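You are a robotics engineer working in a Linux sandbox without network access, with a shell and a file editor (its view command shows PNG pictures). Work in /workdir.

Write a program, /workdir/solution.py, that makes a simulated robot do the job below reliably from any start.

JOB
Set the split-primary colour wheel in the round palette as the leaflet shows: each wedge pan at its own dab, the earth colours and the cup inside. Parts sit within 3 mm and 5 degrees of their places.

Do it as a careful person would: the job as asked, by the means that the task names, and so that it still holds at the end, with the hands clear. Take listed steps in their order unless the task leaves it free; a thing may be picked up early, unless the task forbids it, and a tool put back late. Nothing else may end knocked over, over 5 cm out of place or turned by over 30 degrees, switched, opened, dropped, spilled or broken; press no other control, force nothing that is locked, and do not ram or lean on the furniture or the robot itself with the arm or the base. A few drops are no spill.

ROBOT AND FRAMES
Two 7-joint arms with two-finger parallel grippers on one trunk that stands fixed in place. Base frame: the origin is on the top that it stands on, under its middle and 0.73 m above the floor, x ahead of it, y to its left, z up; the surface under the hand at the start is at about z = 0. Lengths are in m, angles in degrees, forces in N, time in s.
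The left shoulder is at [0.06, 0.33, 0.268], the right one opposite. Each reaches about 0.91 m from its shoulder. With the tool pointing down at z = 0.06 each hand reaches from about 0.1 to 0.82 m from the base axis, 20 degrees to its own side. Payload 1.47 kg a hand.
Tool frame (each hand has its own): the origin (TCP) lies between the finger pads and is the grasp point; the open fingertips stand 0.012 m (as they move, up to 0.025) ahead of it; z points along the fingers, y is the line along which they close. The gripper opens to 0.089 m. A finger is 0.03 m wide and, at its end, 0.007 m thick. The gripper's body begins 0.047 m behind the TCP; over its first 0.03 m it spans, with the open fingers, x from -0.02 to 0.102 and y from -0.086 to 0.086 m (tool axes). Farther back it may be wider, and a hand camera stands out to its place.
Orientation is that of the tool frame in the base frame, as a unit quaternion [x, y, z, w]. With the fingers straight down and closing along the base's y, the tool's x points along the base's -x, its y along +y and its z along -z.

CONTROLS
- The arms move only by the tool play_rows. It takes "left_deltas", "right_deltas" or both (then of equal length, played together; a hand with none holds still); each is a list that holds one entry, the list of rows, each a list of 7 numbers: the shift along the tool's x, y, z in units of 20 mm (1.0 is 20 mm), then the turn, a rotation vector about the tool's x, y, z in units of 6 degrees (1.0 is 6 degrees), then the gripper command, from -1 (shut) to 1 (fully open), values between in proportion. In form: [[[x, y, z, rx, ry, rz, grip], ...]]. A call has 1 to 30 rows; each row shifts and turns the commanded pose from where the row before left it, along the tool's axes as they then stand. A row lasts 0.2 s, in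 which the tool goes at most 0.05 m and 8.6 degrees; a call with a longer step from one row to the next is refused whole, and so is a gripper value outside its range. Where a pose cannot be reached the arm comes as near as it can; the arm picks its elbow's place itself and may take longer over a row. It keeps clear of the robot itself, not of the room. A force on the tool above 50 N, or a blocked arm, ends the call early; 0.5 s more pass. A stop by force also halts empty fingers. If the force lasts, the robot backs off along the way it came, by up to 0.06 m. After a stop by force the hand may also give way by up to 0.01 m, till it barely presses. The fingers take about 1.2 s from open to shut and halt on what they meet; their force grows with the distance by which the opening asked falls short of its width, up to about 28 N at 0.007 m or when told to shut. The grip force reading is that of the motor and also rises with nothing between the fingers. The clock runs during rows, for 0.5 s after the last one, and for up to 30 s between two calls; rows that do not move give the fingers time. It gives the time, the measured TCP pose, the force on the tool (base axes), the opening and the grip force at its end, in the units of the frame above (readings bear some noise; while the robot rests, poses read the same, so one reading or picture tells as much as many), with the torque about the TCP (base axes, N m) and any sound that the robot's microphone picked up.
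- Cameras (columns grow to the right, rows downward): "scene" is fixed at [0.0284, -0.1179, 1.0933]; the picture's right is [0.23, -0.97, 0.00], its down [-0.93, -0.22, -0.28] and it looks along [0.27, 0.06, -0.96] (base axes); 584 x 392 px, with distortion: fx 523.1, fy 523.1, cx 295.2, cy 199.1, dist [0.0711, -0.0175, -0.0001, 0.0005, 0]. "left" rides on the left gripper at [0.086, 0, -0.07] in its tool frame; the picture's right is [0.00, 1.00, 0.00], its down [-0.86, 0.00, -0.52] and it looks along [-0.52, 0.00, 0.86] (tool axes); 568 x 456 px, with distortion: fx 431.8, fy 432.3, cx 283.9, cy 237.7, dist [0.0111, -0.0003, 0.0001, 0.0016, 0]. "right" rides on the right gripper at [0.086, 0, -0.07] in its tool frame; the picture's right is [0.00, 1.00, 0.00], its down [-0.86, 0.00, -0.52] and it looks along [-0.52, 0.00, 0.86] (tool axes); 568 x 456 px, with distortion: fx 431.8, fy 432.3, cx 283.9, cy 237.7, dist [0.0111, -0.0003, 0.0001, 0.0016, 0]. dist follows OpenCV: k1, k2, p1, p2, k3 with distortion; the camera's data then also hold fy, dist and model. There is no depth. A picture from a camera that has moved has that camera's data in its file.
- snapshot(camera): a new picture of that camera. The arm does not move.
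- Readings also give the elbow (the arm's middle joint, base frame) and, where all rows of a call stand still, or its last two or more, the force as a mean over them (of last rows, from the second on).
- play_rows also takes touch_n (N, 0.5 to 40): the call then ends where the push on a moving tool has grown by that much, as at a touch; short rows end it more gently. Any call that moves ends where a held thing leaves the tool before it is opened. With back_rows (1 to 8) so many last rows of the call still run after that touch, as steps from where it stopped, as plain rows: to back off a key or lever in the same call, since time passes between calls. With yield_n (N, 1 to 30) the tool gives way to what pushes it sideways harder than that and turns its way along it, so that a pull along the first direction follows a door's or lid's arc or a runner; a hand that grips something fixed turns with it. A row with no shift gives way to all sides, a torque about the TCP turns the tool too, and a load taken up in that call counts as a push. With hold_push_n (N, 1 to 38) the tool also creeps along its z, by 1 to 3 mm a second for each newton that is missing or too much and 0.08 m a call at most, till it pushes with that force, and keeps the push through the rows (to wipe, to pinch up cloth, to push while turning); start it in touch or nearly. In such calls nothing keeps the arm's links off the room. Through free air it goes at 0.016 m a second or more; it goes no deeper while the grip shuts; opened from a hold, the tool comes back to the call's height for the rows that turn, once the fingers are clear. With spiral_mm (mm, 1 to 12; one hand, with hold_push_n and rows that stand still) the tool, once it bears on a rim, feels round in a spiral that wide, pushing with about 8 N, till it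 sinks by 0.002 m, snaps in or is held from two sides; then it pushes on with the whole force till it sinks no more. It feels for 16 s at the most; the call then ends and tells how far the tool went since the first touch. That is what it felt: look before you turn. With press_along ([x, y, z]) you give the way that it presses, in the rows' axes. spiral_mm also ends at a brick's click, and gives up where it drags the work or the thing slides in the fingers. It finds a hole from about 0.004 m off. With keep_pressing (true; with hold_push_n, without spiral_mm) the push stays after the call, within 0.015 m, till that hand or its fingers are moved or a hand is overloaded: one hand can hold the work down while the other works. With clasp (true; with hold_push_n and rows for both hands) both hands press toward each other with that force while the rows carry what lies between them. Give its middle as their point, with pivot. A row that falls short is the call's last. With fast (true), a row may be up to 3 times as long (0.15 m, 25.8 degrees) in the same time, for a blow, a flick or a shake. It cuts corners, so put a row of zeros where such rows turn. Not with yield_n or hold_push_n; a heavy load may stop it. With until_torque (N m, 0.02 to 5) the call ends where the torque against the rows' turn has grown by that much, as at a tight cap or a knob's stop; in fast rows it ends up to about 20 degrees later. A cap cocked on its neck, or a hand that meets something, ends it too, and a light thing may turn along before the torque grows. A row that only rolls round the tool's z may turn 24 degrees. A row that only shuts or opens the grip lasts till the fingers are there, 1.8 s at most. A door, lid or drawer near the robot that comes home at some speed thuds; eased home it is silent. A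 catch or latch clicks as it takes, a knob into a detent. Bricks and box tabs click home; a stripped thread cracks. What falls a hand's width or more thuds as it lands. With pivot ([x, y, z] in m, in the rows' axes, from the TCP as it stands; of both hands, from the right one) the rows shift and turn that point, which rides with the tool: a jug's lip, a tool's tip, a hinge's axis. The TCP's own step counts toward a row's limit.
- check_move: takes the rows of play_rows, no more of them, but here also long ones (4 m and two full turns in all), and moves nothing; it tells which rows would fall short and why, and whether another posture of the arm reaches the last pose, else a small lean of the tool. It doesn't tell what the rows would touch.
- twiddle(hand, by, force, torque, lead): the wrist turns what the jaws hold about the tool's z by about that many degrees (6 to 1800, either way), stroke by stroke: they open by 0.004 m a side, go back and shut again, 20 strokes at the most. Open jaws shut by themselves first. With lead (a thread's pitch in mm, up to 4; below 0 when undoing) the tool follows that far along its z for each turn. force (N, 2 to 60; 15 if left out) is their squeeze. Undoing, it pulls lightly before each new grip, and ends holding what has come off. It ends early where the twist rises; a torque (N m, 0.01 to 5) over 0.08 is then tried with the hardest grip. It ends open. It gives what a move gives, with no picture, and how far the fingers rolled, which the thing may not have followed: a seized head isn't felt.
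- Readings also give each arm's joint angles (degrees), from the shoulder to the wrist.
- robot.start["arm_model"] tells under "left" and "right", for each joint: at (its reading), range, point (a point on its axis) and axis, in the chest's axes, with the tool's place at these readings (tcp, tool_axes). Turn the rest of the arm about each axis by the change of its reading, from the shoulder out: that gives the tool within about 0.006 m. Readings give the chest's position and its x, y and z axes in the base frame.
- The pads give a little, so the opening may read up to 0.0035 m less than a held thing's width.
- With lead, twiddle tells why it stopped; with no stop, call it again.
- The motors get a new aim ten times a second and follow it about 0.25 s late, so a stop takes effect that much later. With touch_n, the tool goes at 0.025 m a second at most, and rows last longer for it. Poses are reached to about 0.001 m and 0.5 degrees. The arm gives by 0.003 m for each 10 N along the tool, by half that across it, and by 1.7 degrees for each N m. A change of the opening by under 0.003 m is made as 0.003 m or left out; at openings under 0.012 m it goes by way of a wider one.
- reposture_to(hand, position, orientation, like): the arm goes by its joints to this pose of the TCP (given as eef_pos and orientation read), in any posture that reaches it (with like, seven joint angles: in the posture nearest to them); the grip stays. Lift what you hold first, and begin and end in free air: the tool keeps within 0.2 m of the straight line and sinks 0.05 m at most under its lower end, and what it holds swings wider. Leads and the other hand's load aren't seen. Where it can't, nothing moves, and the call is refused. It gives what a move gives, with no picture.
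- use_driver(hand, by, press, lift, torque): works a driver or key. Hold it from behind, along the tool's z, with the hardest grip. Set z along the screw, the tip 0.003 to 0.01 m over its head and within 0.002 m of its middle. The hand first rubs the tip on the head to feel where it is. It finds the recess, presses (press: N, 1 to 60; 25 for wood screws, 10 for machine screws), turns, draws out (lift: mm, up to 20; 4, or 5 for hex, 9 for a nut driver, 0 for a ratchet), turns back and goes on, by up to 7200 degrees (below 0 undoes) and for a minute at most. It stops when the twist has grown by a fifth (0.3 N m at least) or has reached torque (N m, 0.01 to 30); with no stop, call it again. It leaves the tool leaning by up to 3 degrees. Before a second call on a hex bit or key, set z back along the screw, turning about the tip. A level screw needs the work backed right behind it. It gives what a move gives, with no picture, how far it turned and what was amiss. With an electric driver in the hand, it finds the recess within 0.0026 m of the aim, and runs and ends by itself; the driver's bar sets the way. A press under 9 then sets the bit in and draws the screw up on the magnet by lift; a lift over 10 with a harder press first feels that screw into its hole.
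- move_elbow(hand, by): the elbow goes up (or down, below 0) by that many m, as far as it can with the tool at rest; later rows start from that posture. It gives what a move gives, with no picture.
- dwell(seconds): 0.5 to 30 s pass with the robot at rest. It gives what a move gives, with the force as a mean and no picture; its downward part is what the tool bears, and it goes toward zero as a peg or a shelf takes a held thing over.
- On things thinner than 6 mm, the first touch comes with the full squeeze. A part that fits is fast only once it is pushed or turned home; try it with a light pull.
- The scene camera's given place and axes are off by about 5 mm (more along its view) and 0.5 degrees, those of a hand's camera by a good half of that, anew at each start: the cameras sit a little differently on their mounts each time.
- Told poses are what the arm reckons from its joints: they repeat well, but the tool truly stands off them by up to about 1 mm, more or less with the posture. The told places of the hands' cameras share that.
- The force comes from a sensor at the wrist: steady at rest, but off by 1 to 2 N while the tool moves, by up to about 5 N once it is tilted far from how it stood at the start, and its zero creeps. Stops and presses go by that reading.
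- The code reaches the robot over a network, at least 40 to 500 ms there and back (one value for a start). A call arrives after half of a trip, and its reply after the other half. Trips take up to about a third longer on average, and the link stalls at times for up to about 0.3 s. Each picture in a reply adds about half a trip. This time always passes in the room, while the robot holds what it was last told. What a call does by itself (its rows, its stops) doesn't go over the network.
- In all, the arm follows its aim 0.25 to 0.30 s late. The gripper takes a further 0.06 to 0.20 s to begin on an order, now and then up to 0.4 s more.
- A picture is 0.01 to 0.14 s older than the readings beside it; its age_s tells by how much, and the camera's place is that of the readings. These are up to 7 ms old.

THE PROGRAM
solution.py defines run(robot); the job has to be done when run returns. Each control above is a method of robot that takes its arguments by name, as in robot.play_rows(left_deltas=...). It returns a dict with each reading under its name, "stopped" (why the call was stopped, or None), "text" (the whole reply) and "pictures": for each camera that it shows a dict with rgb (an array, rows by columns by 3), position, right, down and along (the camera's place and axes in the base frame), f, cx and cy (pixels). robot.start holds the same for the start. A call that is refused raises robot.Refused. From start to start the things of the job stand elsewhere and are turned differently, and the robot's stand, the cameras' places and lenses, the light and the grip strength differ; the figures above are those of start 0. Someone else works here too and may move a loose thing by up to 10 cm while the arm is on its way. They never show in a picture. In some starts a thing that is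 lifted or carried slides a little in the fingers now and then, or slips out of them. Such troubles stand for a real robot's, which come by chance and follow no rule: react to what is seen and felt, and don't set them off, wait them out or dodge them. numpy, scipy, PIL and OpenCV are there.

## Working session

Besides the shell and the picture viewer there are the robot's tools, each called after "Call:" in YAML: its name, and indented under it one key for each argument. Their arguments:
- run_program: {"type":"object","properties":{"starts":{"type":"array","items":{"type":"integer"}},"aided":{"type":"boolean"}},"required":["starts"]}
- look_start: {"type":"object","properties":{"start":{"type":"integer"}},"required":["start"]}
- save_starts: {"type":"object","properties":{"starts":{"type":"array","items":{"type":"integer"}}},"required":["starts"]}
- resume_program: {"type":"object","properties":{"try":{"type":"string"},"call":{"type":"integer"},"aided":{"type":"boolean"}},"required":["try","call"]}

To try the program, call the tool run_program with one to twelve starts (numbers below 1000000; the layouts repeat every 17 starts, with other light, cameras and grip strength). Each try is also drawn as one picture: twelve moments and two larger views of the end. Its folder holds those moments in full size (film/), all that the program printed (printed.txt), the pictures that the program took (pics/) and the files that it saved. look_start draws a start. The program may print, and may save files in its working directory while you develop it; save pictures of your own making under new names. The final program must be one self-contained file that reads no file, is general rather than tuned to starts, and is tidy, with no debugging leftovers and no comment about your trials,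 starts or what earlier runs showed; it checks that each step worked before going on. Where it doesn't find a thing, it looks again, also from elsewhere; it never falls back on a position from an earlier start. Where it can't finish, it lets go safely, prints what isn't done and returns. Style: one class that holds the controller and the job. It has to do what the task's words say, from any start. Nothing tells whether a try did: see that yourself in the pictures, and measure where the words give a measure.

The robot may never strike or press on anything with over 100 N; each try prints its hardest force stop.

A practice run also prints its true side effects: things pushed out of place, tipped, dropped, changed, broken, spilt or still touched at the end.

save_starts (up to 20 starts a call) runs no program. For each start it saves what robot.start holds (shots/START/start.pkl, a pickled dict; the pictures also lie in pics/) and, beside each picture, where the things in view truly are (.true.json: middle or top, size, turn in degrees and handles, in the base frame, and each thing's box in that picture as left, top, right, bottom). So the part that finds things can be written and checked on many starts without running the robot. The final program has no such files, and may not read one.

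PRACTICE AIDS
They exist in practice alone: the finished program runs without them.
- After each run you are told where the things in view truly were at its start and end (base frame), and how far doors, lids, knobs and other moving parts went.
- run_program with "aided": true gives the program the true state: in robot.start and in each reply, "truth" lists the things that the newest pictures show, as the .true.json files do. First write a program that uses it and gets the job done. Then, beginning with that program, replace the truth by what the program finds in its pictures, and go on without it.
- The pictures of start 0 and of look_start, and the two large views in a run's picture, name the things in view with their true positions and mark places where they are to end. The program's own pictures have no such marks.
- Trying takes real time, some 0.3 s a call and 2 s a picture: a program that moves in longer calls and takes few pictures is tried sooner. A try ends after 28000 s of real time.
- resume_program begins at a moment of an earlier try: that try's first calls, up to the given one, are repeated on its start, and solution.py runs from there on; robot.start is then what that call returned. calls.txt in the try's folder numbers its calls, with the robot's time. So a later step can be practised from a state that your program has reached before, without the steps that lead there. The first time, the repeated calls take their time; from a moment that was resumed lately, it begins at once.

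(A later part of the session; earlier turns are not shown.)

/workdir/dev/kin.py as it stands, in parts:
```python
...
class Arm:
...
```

View /workdir/v/a.png

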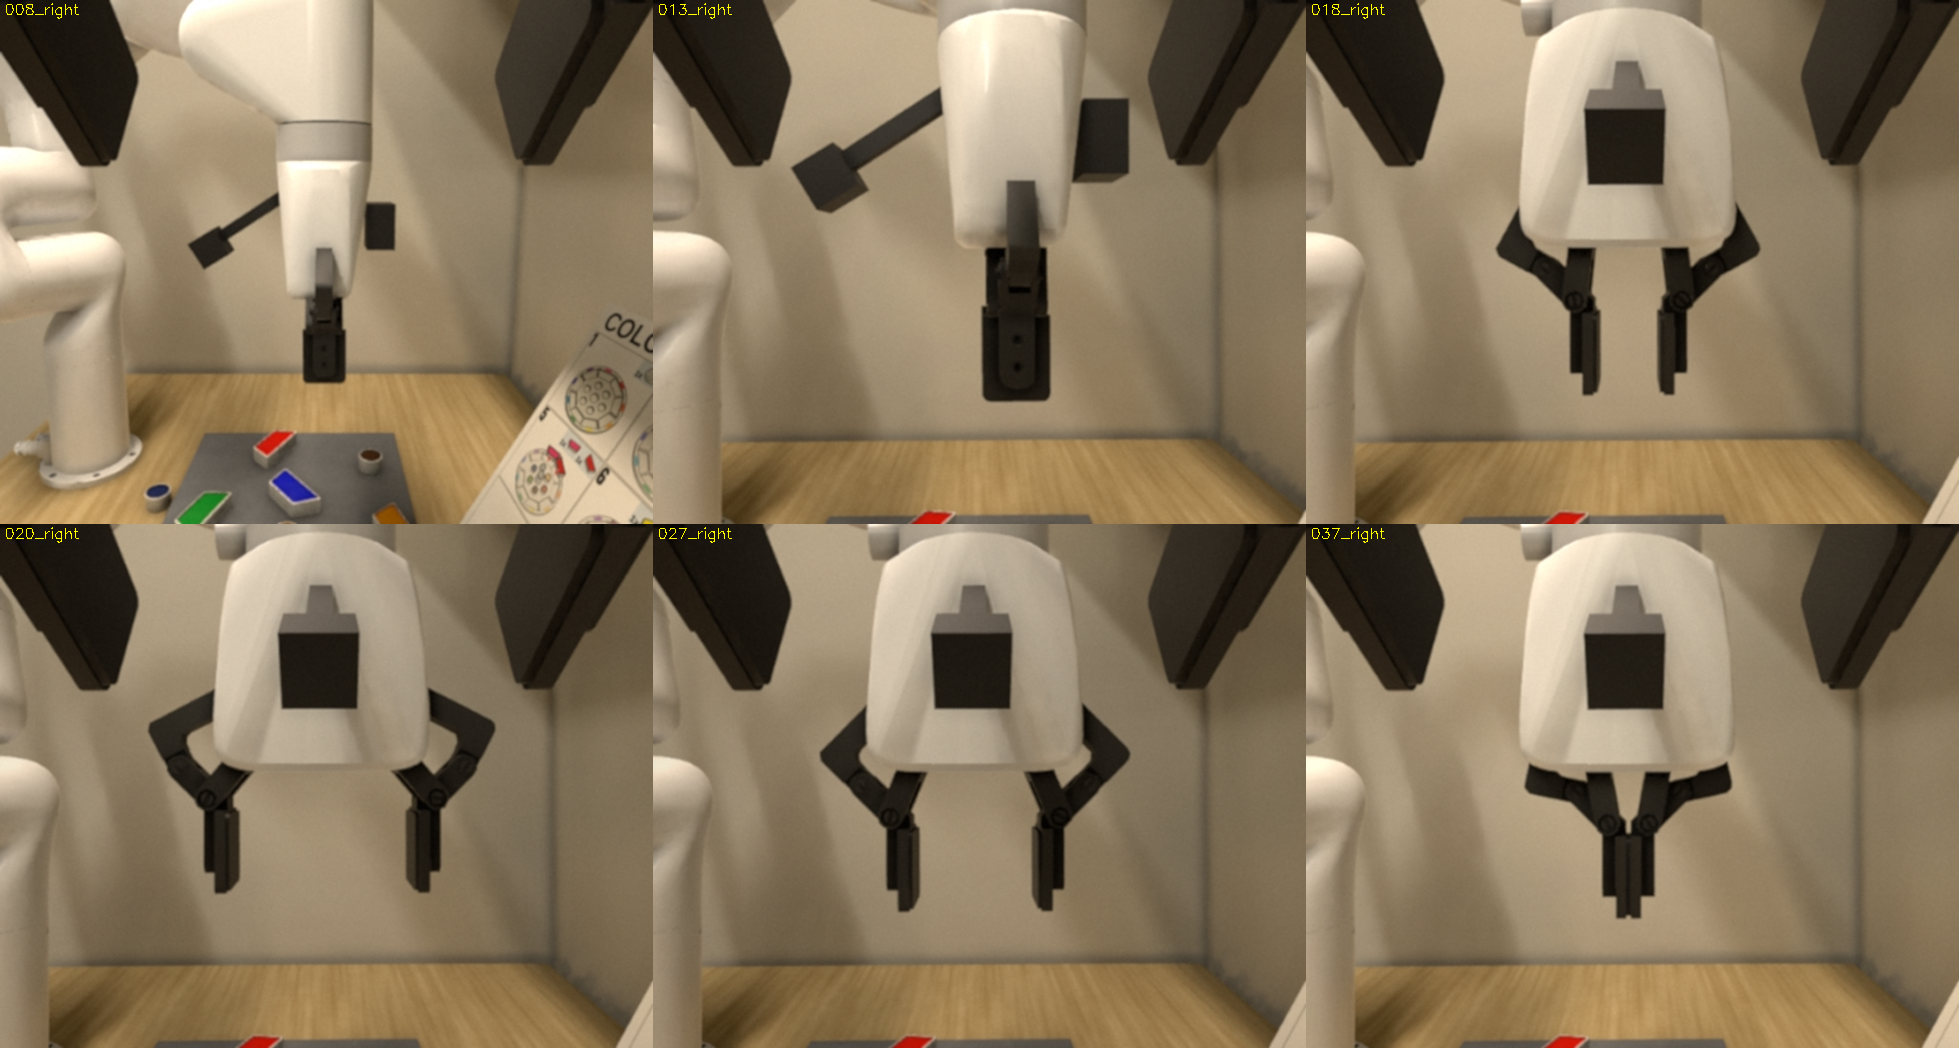

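View /workdir/v/b.png

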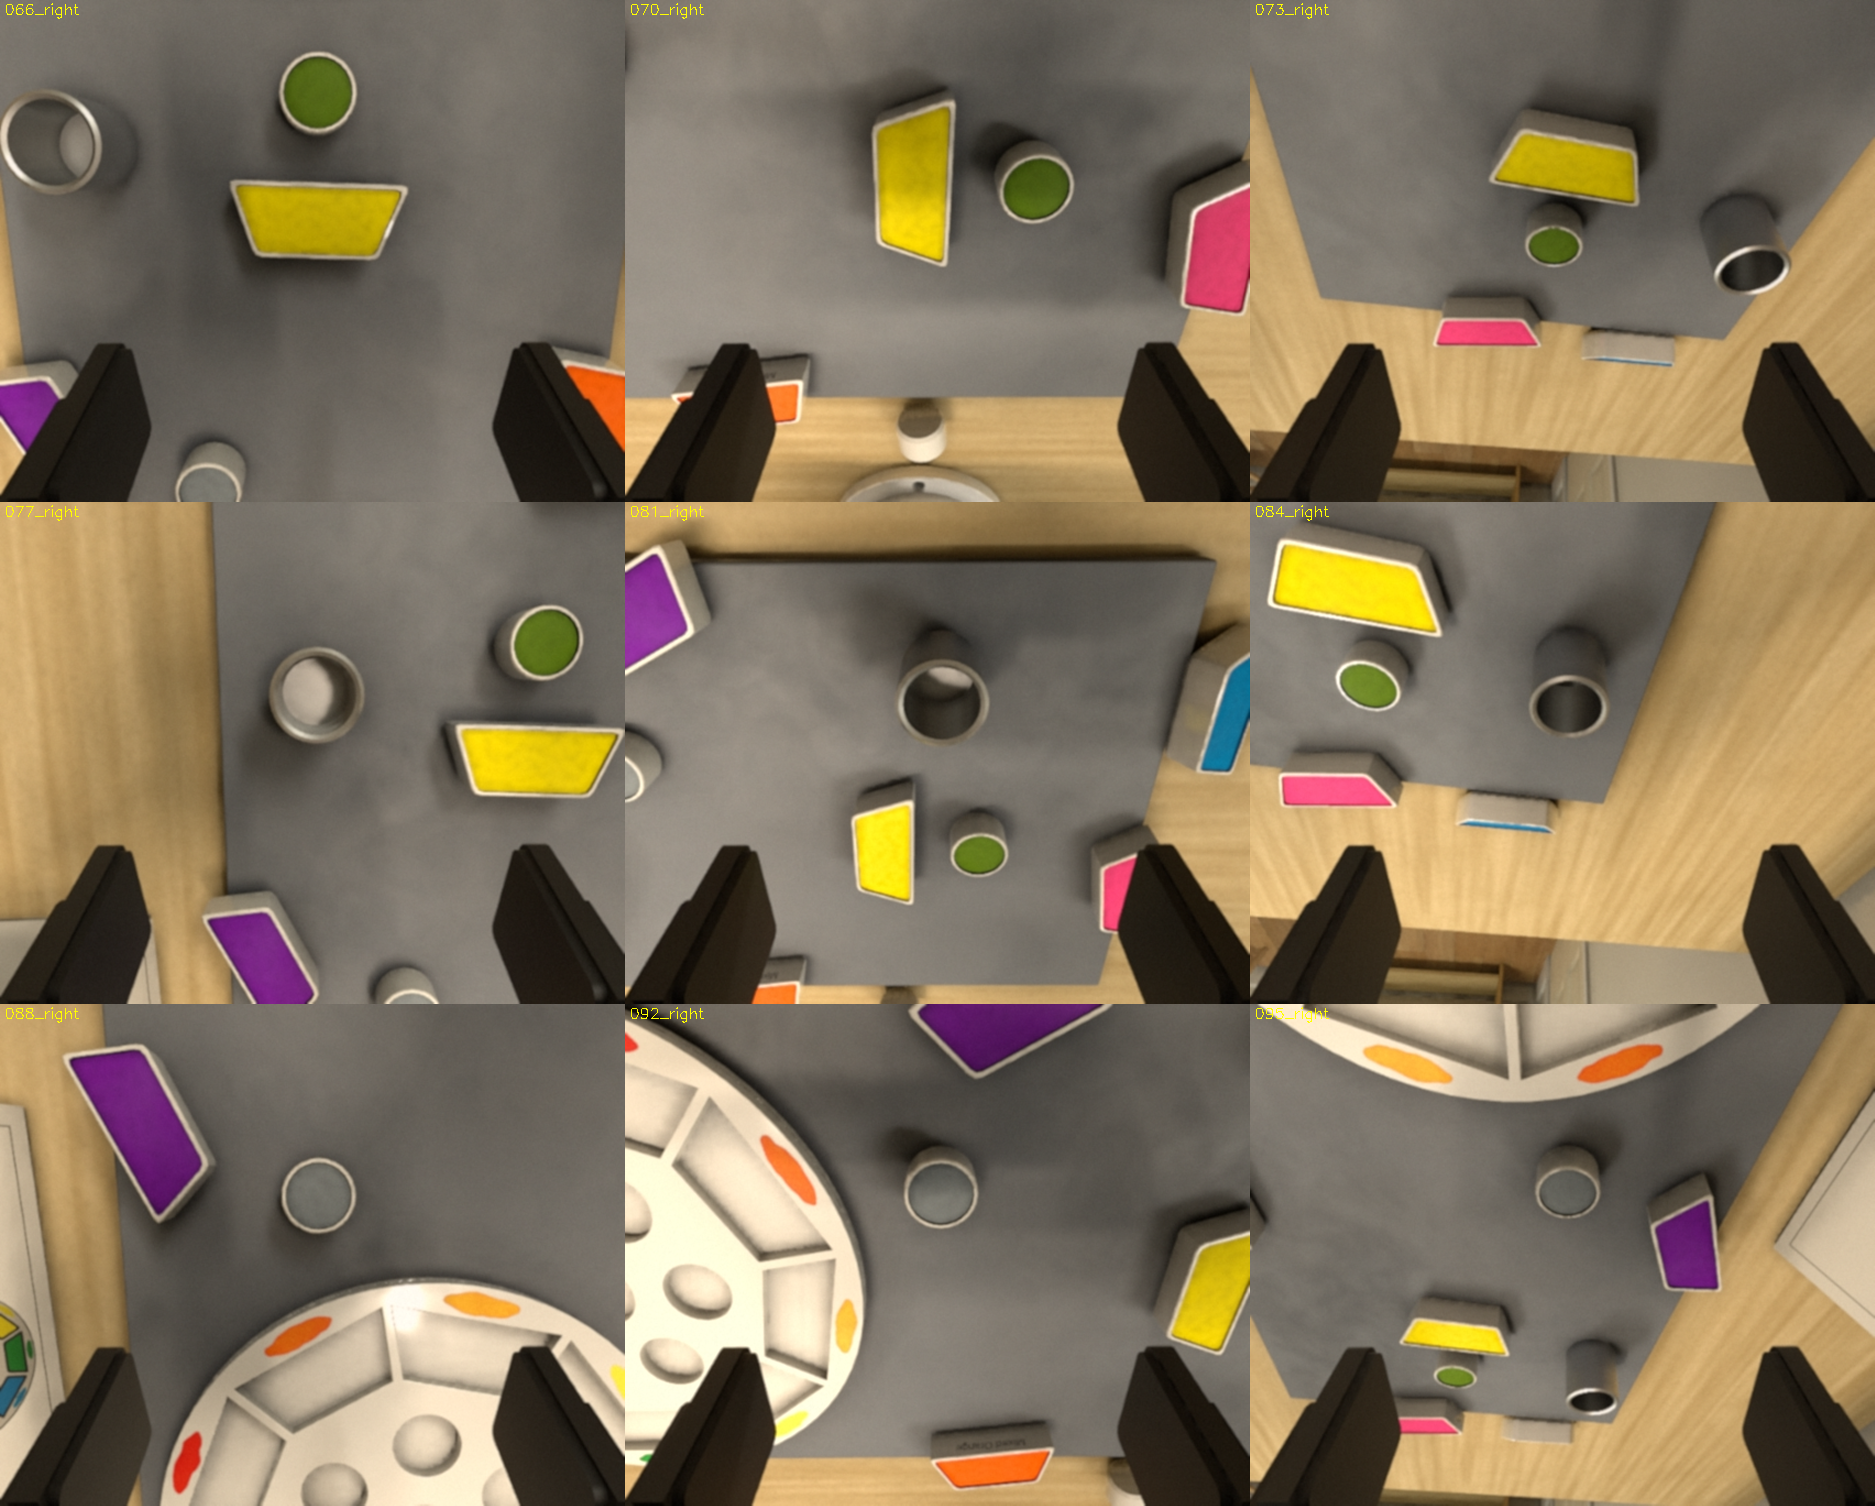

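```bash
cd /workdir; cat > dev/meas.py <<'E'
import sys; sys.path.insert(0,'dev')
import pickle,cv2,numpy as np
from rect import proj
from scipy.spatial.transform import Rotation as Rot
from scipy.optimize import least_squares
from scipy.ndimage import map_coordinates,gaussian_filter
np.set_printoptions(precision=3,suppress=True,linewidth=170)
def fix(p,m):
    R=np.array([p['right'],p['down'],p['along']]).T; R=Rot.from_matrix(R).as_matrix(); R2=R@Rot.from_rotvec(np.radians(m[3:])).as_matrix()
    return dict(p,position=p['position']+R@m[:3]*1e-3,right=R2[:,0],down=R2[:,1],along=R2[:,2])
def pj(p,P):
    R=np.array([p['right'],p['down'],p['along']]); c=(P-p['position'])@R.T
    x=c[...,0]/c[...,2];y=c[...,1]/c[...,2]; k1,k2,p1,p2,k3=p['dist']; r=x*x+y*y
    g=1+k1*r+k2*r*r+k3*r**3
    return np.stack([(x*g+2*p1*x*y+p2*(r+2*x*x))*p['f']+p['cx'],(y*g+p1*(r+2*y*y)+2*p2*x*y)*p['fy']+p['cy']],-1)
def ortho(p,c,half,res):
    X,Y=np.meshgrid(c[0]+np.arange(half,-half,-res),c[1]+np.arange(half,-half,-res),indexing='ij')
    uv=pj(p,np.stack([X,Y,X*0+c[2]],-1)).astype('f4')
    return cv2.remap(p['rgb'][:,:,::-1].copy(),uv[...,0],uv[...,1],cv2.INTER_CUBIC)
def circ(r,n,c=(0,0)):
    a=np.arange(n)*2*np.pi/n; N=np.stack([np.cos(a),np.sin(a)],1); return N*r+c,N
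def rot2(a): return np.array([[np.cos(a),-np.sin(a)],[np.sin(a),np.cos(a)]])
def trap(r0,r1,g,n=12,ang=20.):
    t=np.tan(np.radians(ang)); o=g/np.cos(np.radians(ang))
    V=np.array([[r0,-(r0*t-o)],[r1,-(r1*t-o)],[r1,r1*t-o],[r0,r0*t-o]]); P=[];N=[]
    for i in range(4):
        a,b=V[i],V[(i+1)%4]; k=n if i%2 else n//2; s=np.linspace(.15,.85,k)[:,None]; d=(b-a)/np.linalg.norm(b-a)
        P.append(a+(b-a)*s); N.append(np.tile([d[1],-d[0]],(k,1)))
    return np.vstack(P),np.vstack(N)
def pal(s):
    R,rw,rc,ring,r0,r1,g=s; P=[];N=[]
    p,n=circ(R,90);P.append(p);N.append(n)
    p,n=circ(rc,24);P.append(p);N.append(-n)
    for k in range(6):
        p,n=circ(rw,24,rot2(np.radians(30+60*k))@[ring,0]);P.append(p);N.append(-n)
    for k in range(9):
        p,n=trap(r0,r1,g); Q=rot2(np.radians(20+40*k)); P.append(p@Q.T);N.append(-n@Q.T)
    return np.vstack(P),np.vstack(N)
def edges(p,img,P,N,rad,thr=1.5):
    uv=pj(p,P); T=np.cross([0,0,1.],N); t=pj(p,P+T*1e-4)-uv; n=np.stack([t[:,1],-t[:,0]],1); n/=np.linalg.norm(n,axis=1)[:,None]
    n*=np.sign(((pj(p,P+N*1e-4)-uv)*n).sum(1))[:,None]
    s=np.arange(-rad,rad+.01,.1); Q=uv[:,None]+s[None,:,None]*n[:,None]
    f=lambda Q:map_coordinates(img,[Q[...,1],Q[...,0]],order=3,mode='nearest')
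    g=f(Q-.5*n[:,None])-f(Q+.5*n[:,None]); i=g.argmax(1); m=g.max(1)
    ok=(i>0)&(i<len(s)-1)&(m>thr)&(uv[:,0]>6)&(uv[:,0]<562)&(uv[:,1]>6)&(uv[:,1]<450)&~((uv[:,1]>300)&(abs(uv[:,0]-284)>135))
    return uv+s[i][:,None]*n,n,ok
if __name__=='__main__':
    log=pickle.load(open('runs/005_start0/log.pkl','rb'))
    V=[(c,r['pictures'][c]) for t,c,r in log if t=='pal']
    imgs=[gaussian_filter(p['rgb'].astype(float).mean(2),.6) for c,p in V]
    x=np.r_[126,15.7,18.7,49,77.5,110,2.0, 340,-45,27,0, np.zeros(12),np.zeros(6*len(V)),0,0]
    def model(x):
        P,N=pal(x[:7]); Q=rot2(np.radians(x[10])); return np.c_[P@Q.T+x[7:9],np.full(len(P),x[9])]*1e-3,np.c_[N@Q.T,np.zeros(len(P))]
    def cam(x,i):
        c,p=V[i]; p=fix(p,x[11:17]+x[23+6*i:29+6*i] if c=='left' else x[17:23]+x[23+6*i:29+6*i]); p['cx']+=x[-2];p['cy']+=x[-1]; return p
    for rad,wv in((14,30),(10,30),(6,10),(4,10),(2.5,1),(2,1),(2,1)):
        P,N=model(x); E=[edges(cam(x,i),imgs[i],P,N,rad) for i in range(len(V))]
        def res(x):
            P,_=model(x); return np.concatenate([((pj(cam(x,i),P)-e)*n).sum(1)[ok] for i,(e,n,ok) in enumerate(E)]+[np.repeat((x[23:-2].reshape(-1,6)*[1,1,1,8,8,8]).ravel()*wv*.15,10),x[-2:]*wv*.3])
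        o=least_squares(res,x,loss='cauchy',f_scale=rad/6,max_nfev=12); x=o.x
        print(rad,np.median(abs(o.fun)),x[:11],x[-2:])
    print(x[11:-2].reshape(-1,6)); pickle.dump(x,open('dev/cal0.pkl','wb'))
    ims=[]
    for i in (1,4,5,7,10,11):
        im=ortho(cam(x,i),[x[7]*1e-3+.03,x[8]*1e-3+.05,x[9]*1e-3],.075,.00025)
        for q in P: cv2.circle(im,(int(round((x[8]*1e-3+.125-q[1])/.00025)),int(round((x[7]*1e-3+.105-q[0])/.00025))),1,(0,0,255),-1)
        ims.append(im)
    cv2.imwrite('v/a.png',np.vstack([np.hstack(ims[:3]),np.hstack(ims[3:])]))
E
time python3 dev/meas.py
```

```text
14 0.17491902512635138 [125.742  15.626  18.611  48.897  77.97  110.588   2.197 340.397 -44.798  28.476   0.287] [-0.027 -0.041]
10 0.15571492028318265 [125.796  15.715  18.678  48.911  77.996 110.596   2.203 340.386 -44.805  28.182   0.311] [-0.065 -0.046]
6 0.13410107272143484 [125.829  15.722  18.689  48.924  78.026 110.626   2.2   340.395 -44.81   28.062   0.24 ] [-0.289 -0.371]
4 0.10911443329592539 [125.845  15.725  18.695  48.93   78.044 110.641   2.199 340.394 -44.805  28.021   0.231] [-0.329 -0.449]
2.5 0.10806424855608004 [125.838  15.725  18.7    48.926  78.046 110.633   2.196 340.421 -44.892  28.295   0.137] [-0.398 -0.556]
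2 0.10181791845379842 [125.854  15.727  18.706  48.93   78.061 110.646   2.194 340.411 -44.89   28.234   0.153] [-0.395 -0.539]
2 0.1011976020482481 [125.862  15.728  18.706  48.934  78.066 110.652   2.195 340.412 -44.89   28.199   0.147] [-0.388 -0.562]
[[-0.561  0.237 -0.969 -0.159 -0.42   0.325]
 [-2.407  0.864 -4.747 -0.041  0.013  0.091]
 [ 0.025  0.31   0.078 -0.01  -0.034  0.003]
 [-0.005 -0.003  0.13  -0.04   0.039  0.018]
 [-0.115 -0.355 -0.134  0.03   0.067  0.037]
 [-0.207 -0.159 -0.096  0.05  -0.028 -0.016]
 [ 0.118 -0.005 -0.058  0.03  -0.045 -0.017]
 [ 0.184  0.21   0.08  -0.061  0.005 -0.024]
 [ 0.165 -0.163 -0.101  0.027  0.017  0.003]
 [ 0.324  0.303  0.092 -0.003  0.005  0.002]
 [ 0.176 -0.086  0.117 -0.032 -0.026  0.002]
 [-0.274 -0.003 -0.065  0.003 -0.018 -0.019]
 [-0.267  0.035  0.09  -0.016  0.002  0.003]
 [-0.125 -0.082 -0.134  0.02   0.019  0.009]]
real	0m18.020s
user	0m25.058s
sys	0m0.387s
```

View /workdir/v/a.png

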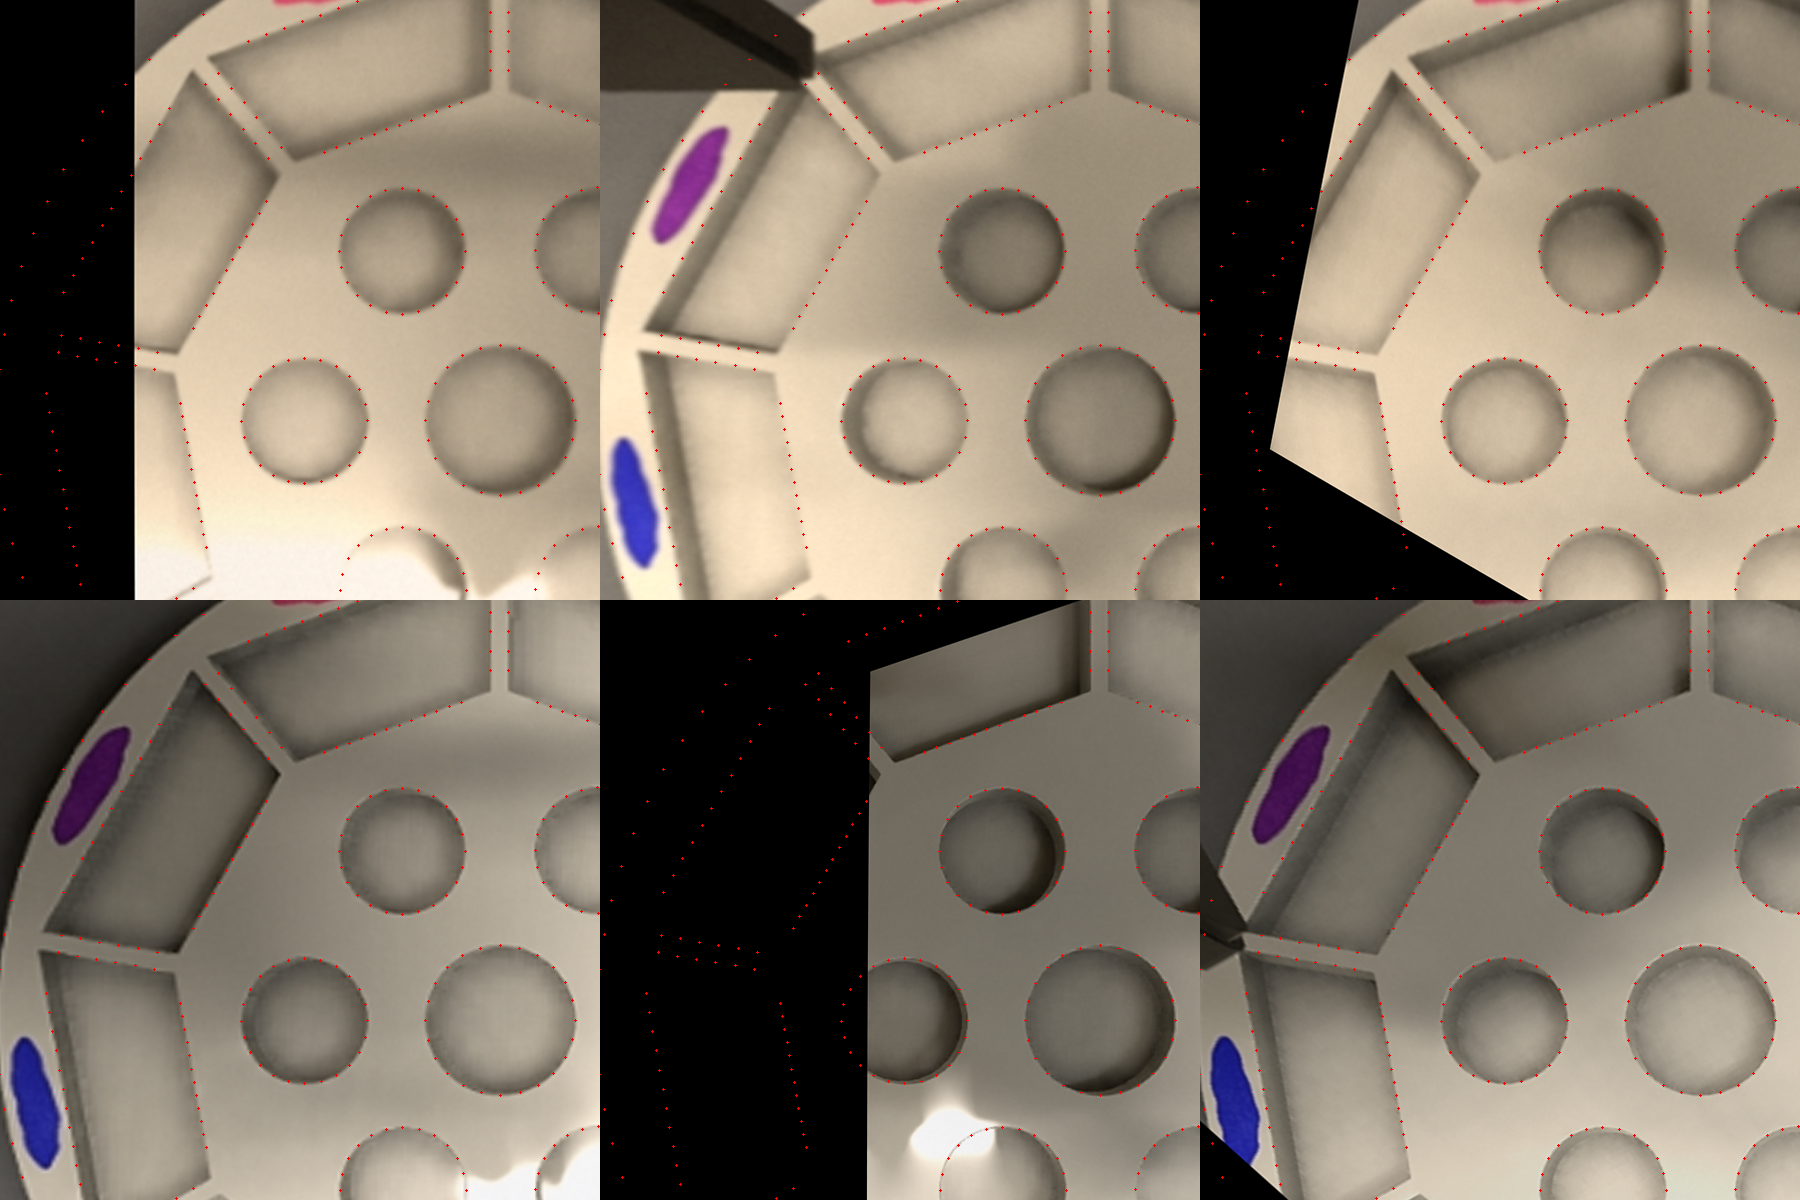

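```bash
cd /workdir; cat > t2.py <<'E'
import sys; sys.path.insert(0,'dev')
from meas import *
x=pickle.load(open('dev/cal0.pkl','rb')); log=pickle.load(open('runs/005_start0/log.pkl','rb'))
def cam(p): p=fix(p,x[17:23]); p['cx']-=.45;p['cy']-=.5; p['position']=p['position']-[0,0,.0012]; return p
ims=[]
for tag,c,h in(('lemon',[.34,-.333,.032],.04),('lemon',[.34,-.383,.032],.02),('cup',[.435,-.363,.052],.02)):
    row=[]
    for t,cn,r in log:
        if t==tag:
            im=ortho(cam(r['pictures'][cn]),c,h,h/300)[:600,:600].copy()
            for k in range(-40,41):
                u=int(round(300+k*.001/(h/300))); L=14 if k%5==0 else 5
                cv2.line(im,(u,300-L),(u,300),(0,0,255),1); cv2.line(im,(300-L,u),(300,u),(0,0,255),1)
            row.append(im)
    ims.append(np.hstack(row))
cv2.imwrite('v/a.png',np.vstack(ims))
# gripper ortho views
def plane(p,o,a,b,na,nb,res):
    A,B=np.meshgrid(np.arange(*na,res),np.arange(*nb,res)); uv=pj(p,np.array(o)+A[...,None]*a+B[...,None]*b).astype('f4')
    im=cv2.remap(p['rgb'][:,:,::-1].copy(),uv[...,0],uv[...,1],cv2.INTER_CUBIC); im=(255*(im/255.)**.6).astype('u1')
    for k in range(-40,40):
        col=(0,0,255) if k%5==0 else (200,120,0); o2=im.copy()
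        u=int(round((k*.01-na[0])/res)); v=int(round((k*.01-nb[0])/res)); cv2.line(o2,(u,0),(u,2000),col,1); cv2.line(o2,(0,v),(2000,v),col,1); im=cv2.addWeighted(im,.6,o2,.4,0)
    return im
g={t:cam(r['pictures'][c]) for t,c,r in log if c=='right'}
X=np.array([1.,0,0]);Z=np.array([0,0,-1.])
cv2.imwrite('v/b.png',np.hstack([plane(g[k],[.38,.1,.25],X,Z,(-.15,.1),(-.3,.05),.0005) for k in('side far','side','front','front 0.0888')]))
E
python3 t2.py
```

```text
(no output)
```

View /workdir/v/a.png

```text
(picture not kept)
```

View /workdir/v/b.png

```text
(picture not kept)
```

```bash
cd /workdir; cat > t3.py <<'E'
import sys; sys.path.insert(0,'dev')
from meas import *; from kin import *
# link, offset from the shoulder at q=[0,0,0,90,0,90,0], radius
S=[(0,0,0,-.22,.055),(0,0,0,-.15,.055),(0,0,0,-.08,.055),(1,0,0,0,.06),
(2,0,.075,0,.06),(2,0,.04,.075,.06),(2,0,0,.14,.055),(3,0.01,0,.21,.055),(3,.0525,0,.293,.055),(3,.0525,-.07,.293,.055),
(4,.12,-.04,.34,.055),(4,.19,0,.37,.05),(5,.26,0.01,.37,.045),(5,.33,.06,.37,.04),(5,.395,.07,.37,.04),(6,.395,0,.37,.05),(6,.471,0,.37,.05),(6,.471,0,.31,.045)]
def frames(a,q):
    R=np.eye(3);t=np.zeros(3);out=[(R,t)]
    for j in range(7):
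        P=R@a.pt[j]+t; R=R@Rot.from_rotvec(a.ax[j]*(q[j]-a.q0[j])).as_matrix(); t=P-R@a.pt[j]; out.append((R,t))
    return out
ims=[]
for s in (2,11,7,15,14,6):
    d=pickle.load(open(f'shots/{s}/start.pkl','rb')); p=d['pictures']['scene']; im=cv2.resize(p['rgb'][:,:,::-1],None,fx=1.5,fy=1.5)
    def ball(c,r,col):
        z=(c-p['position'])@p['along']
        if z>.1:
            uv=pj(p,np.array(c))*1.5
            if abs(uv).max()<3000: cv2.circle(im,tuple(int(v) for v in uv),int(r/z*p['f']*1.5),col,1)
    for h in('left','right'):
        a=Arm(d,h); F0=frames(a,np.radians([0,0,0,90,0,90,0]))
        for l,x,y,z,r in S:
            R,t=F0[l]; ball(R.T@(a.pt[0]+[x,y,z]-t),r,(0,0,255))
    for c,r in [((0,0,.02),.05),((.06,0,.1),.03),((-.04,0,.1),.04)]+[((-.01-.05*k/8,0,.12+k*.1),.02) for k in range(8)]: ball(np.array(c,float),r,(0,255,0))
    ims.append(im)
cv2.imwrite('v/a.png',np.vstack([np.hstack(ims[i:i+2]) for i in(0,2,4)]))
def tri(obs):
    A=0;b=0
    for s,u,v in obs:
        p=pickle.load(open(f'shots/{s}/start.pkl','rb'))['pictures']['scene']; K=np.array([[p['f'],0,p['cx']],[0,p['fy'],p['cy']],[0,0,1]])
        x,y=cv2.undistortPoints(np.array([[[u,v]]],float),K,p['dist'])[0,0]; d=p['along']+x*p['right']+y*p['down']
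        print(s,u,v,p['position']-d*p['position'][1]/d[1])
tri([(2,202,184),(2,168,212),(2,190,195),(2,30,97),(2,8,72),(2,60,62),(2,35,10),(1,119,215),(1,62,240),(1,105,215),(1,0,148),(14,356,282),(14,385,305),(14,583,232),(14,420,342)])
E
python3 t3.py
```

```text
2 202 184 [0.044 0.    0.148]
2 168 212 [-0.073  0.     0.129]
2 190 195 [0.001 0.    0.136]
2 30 97 [-0.159  0.     0.737]
2 8 72 [-0.16   0.     0.798]
2 60 62 [-0.092  0.     0.768]
2 35 10 [-0.082  0.     0.866]
1 119 215 [0.021 0.    0.079]
1 62 240 [-0.095  0.     0.104]
1 105 215 [-0.003  0.     0.101]
1 0 148 [-0.086  0.     0.35 ]
14 356 282 [0.073 0.    0.092]
14 385 305 [0.001 0.    0.115]
14 583 232 [-0.121  0.     0.568]
14 420 342 [-0.084  0.     0.108]
```

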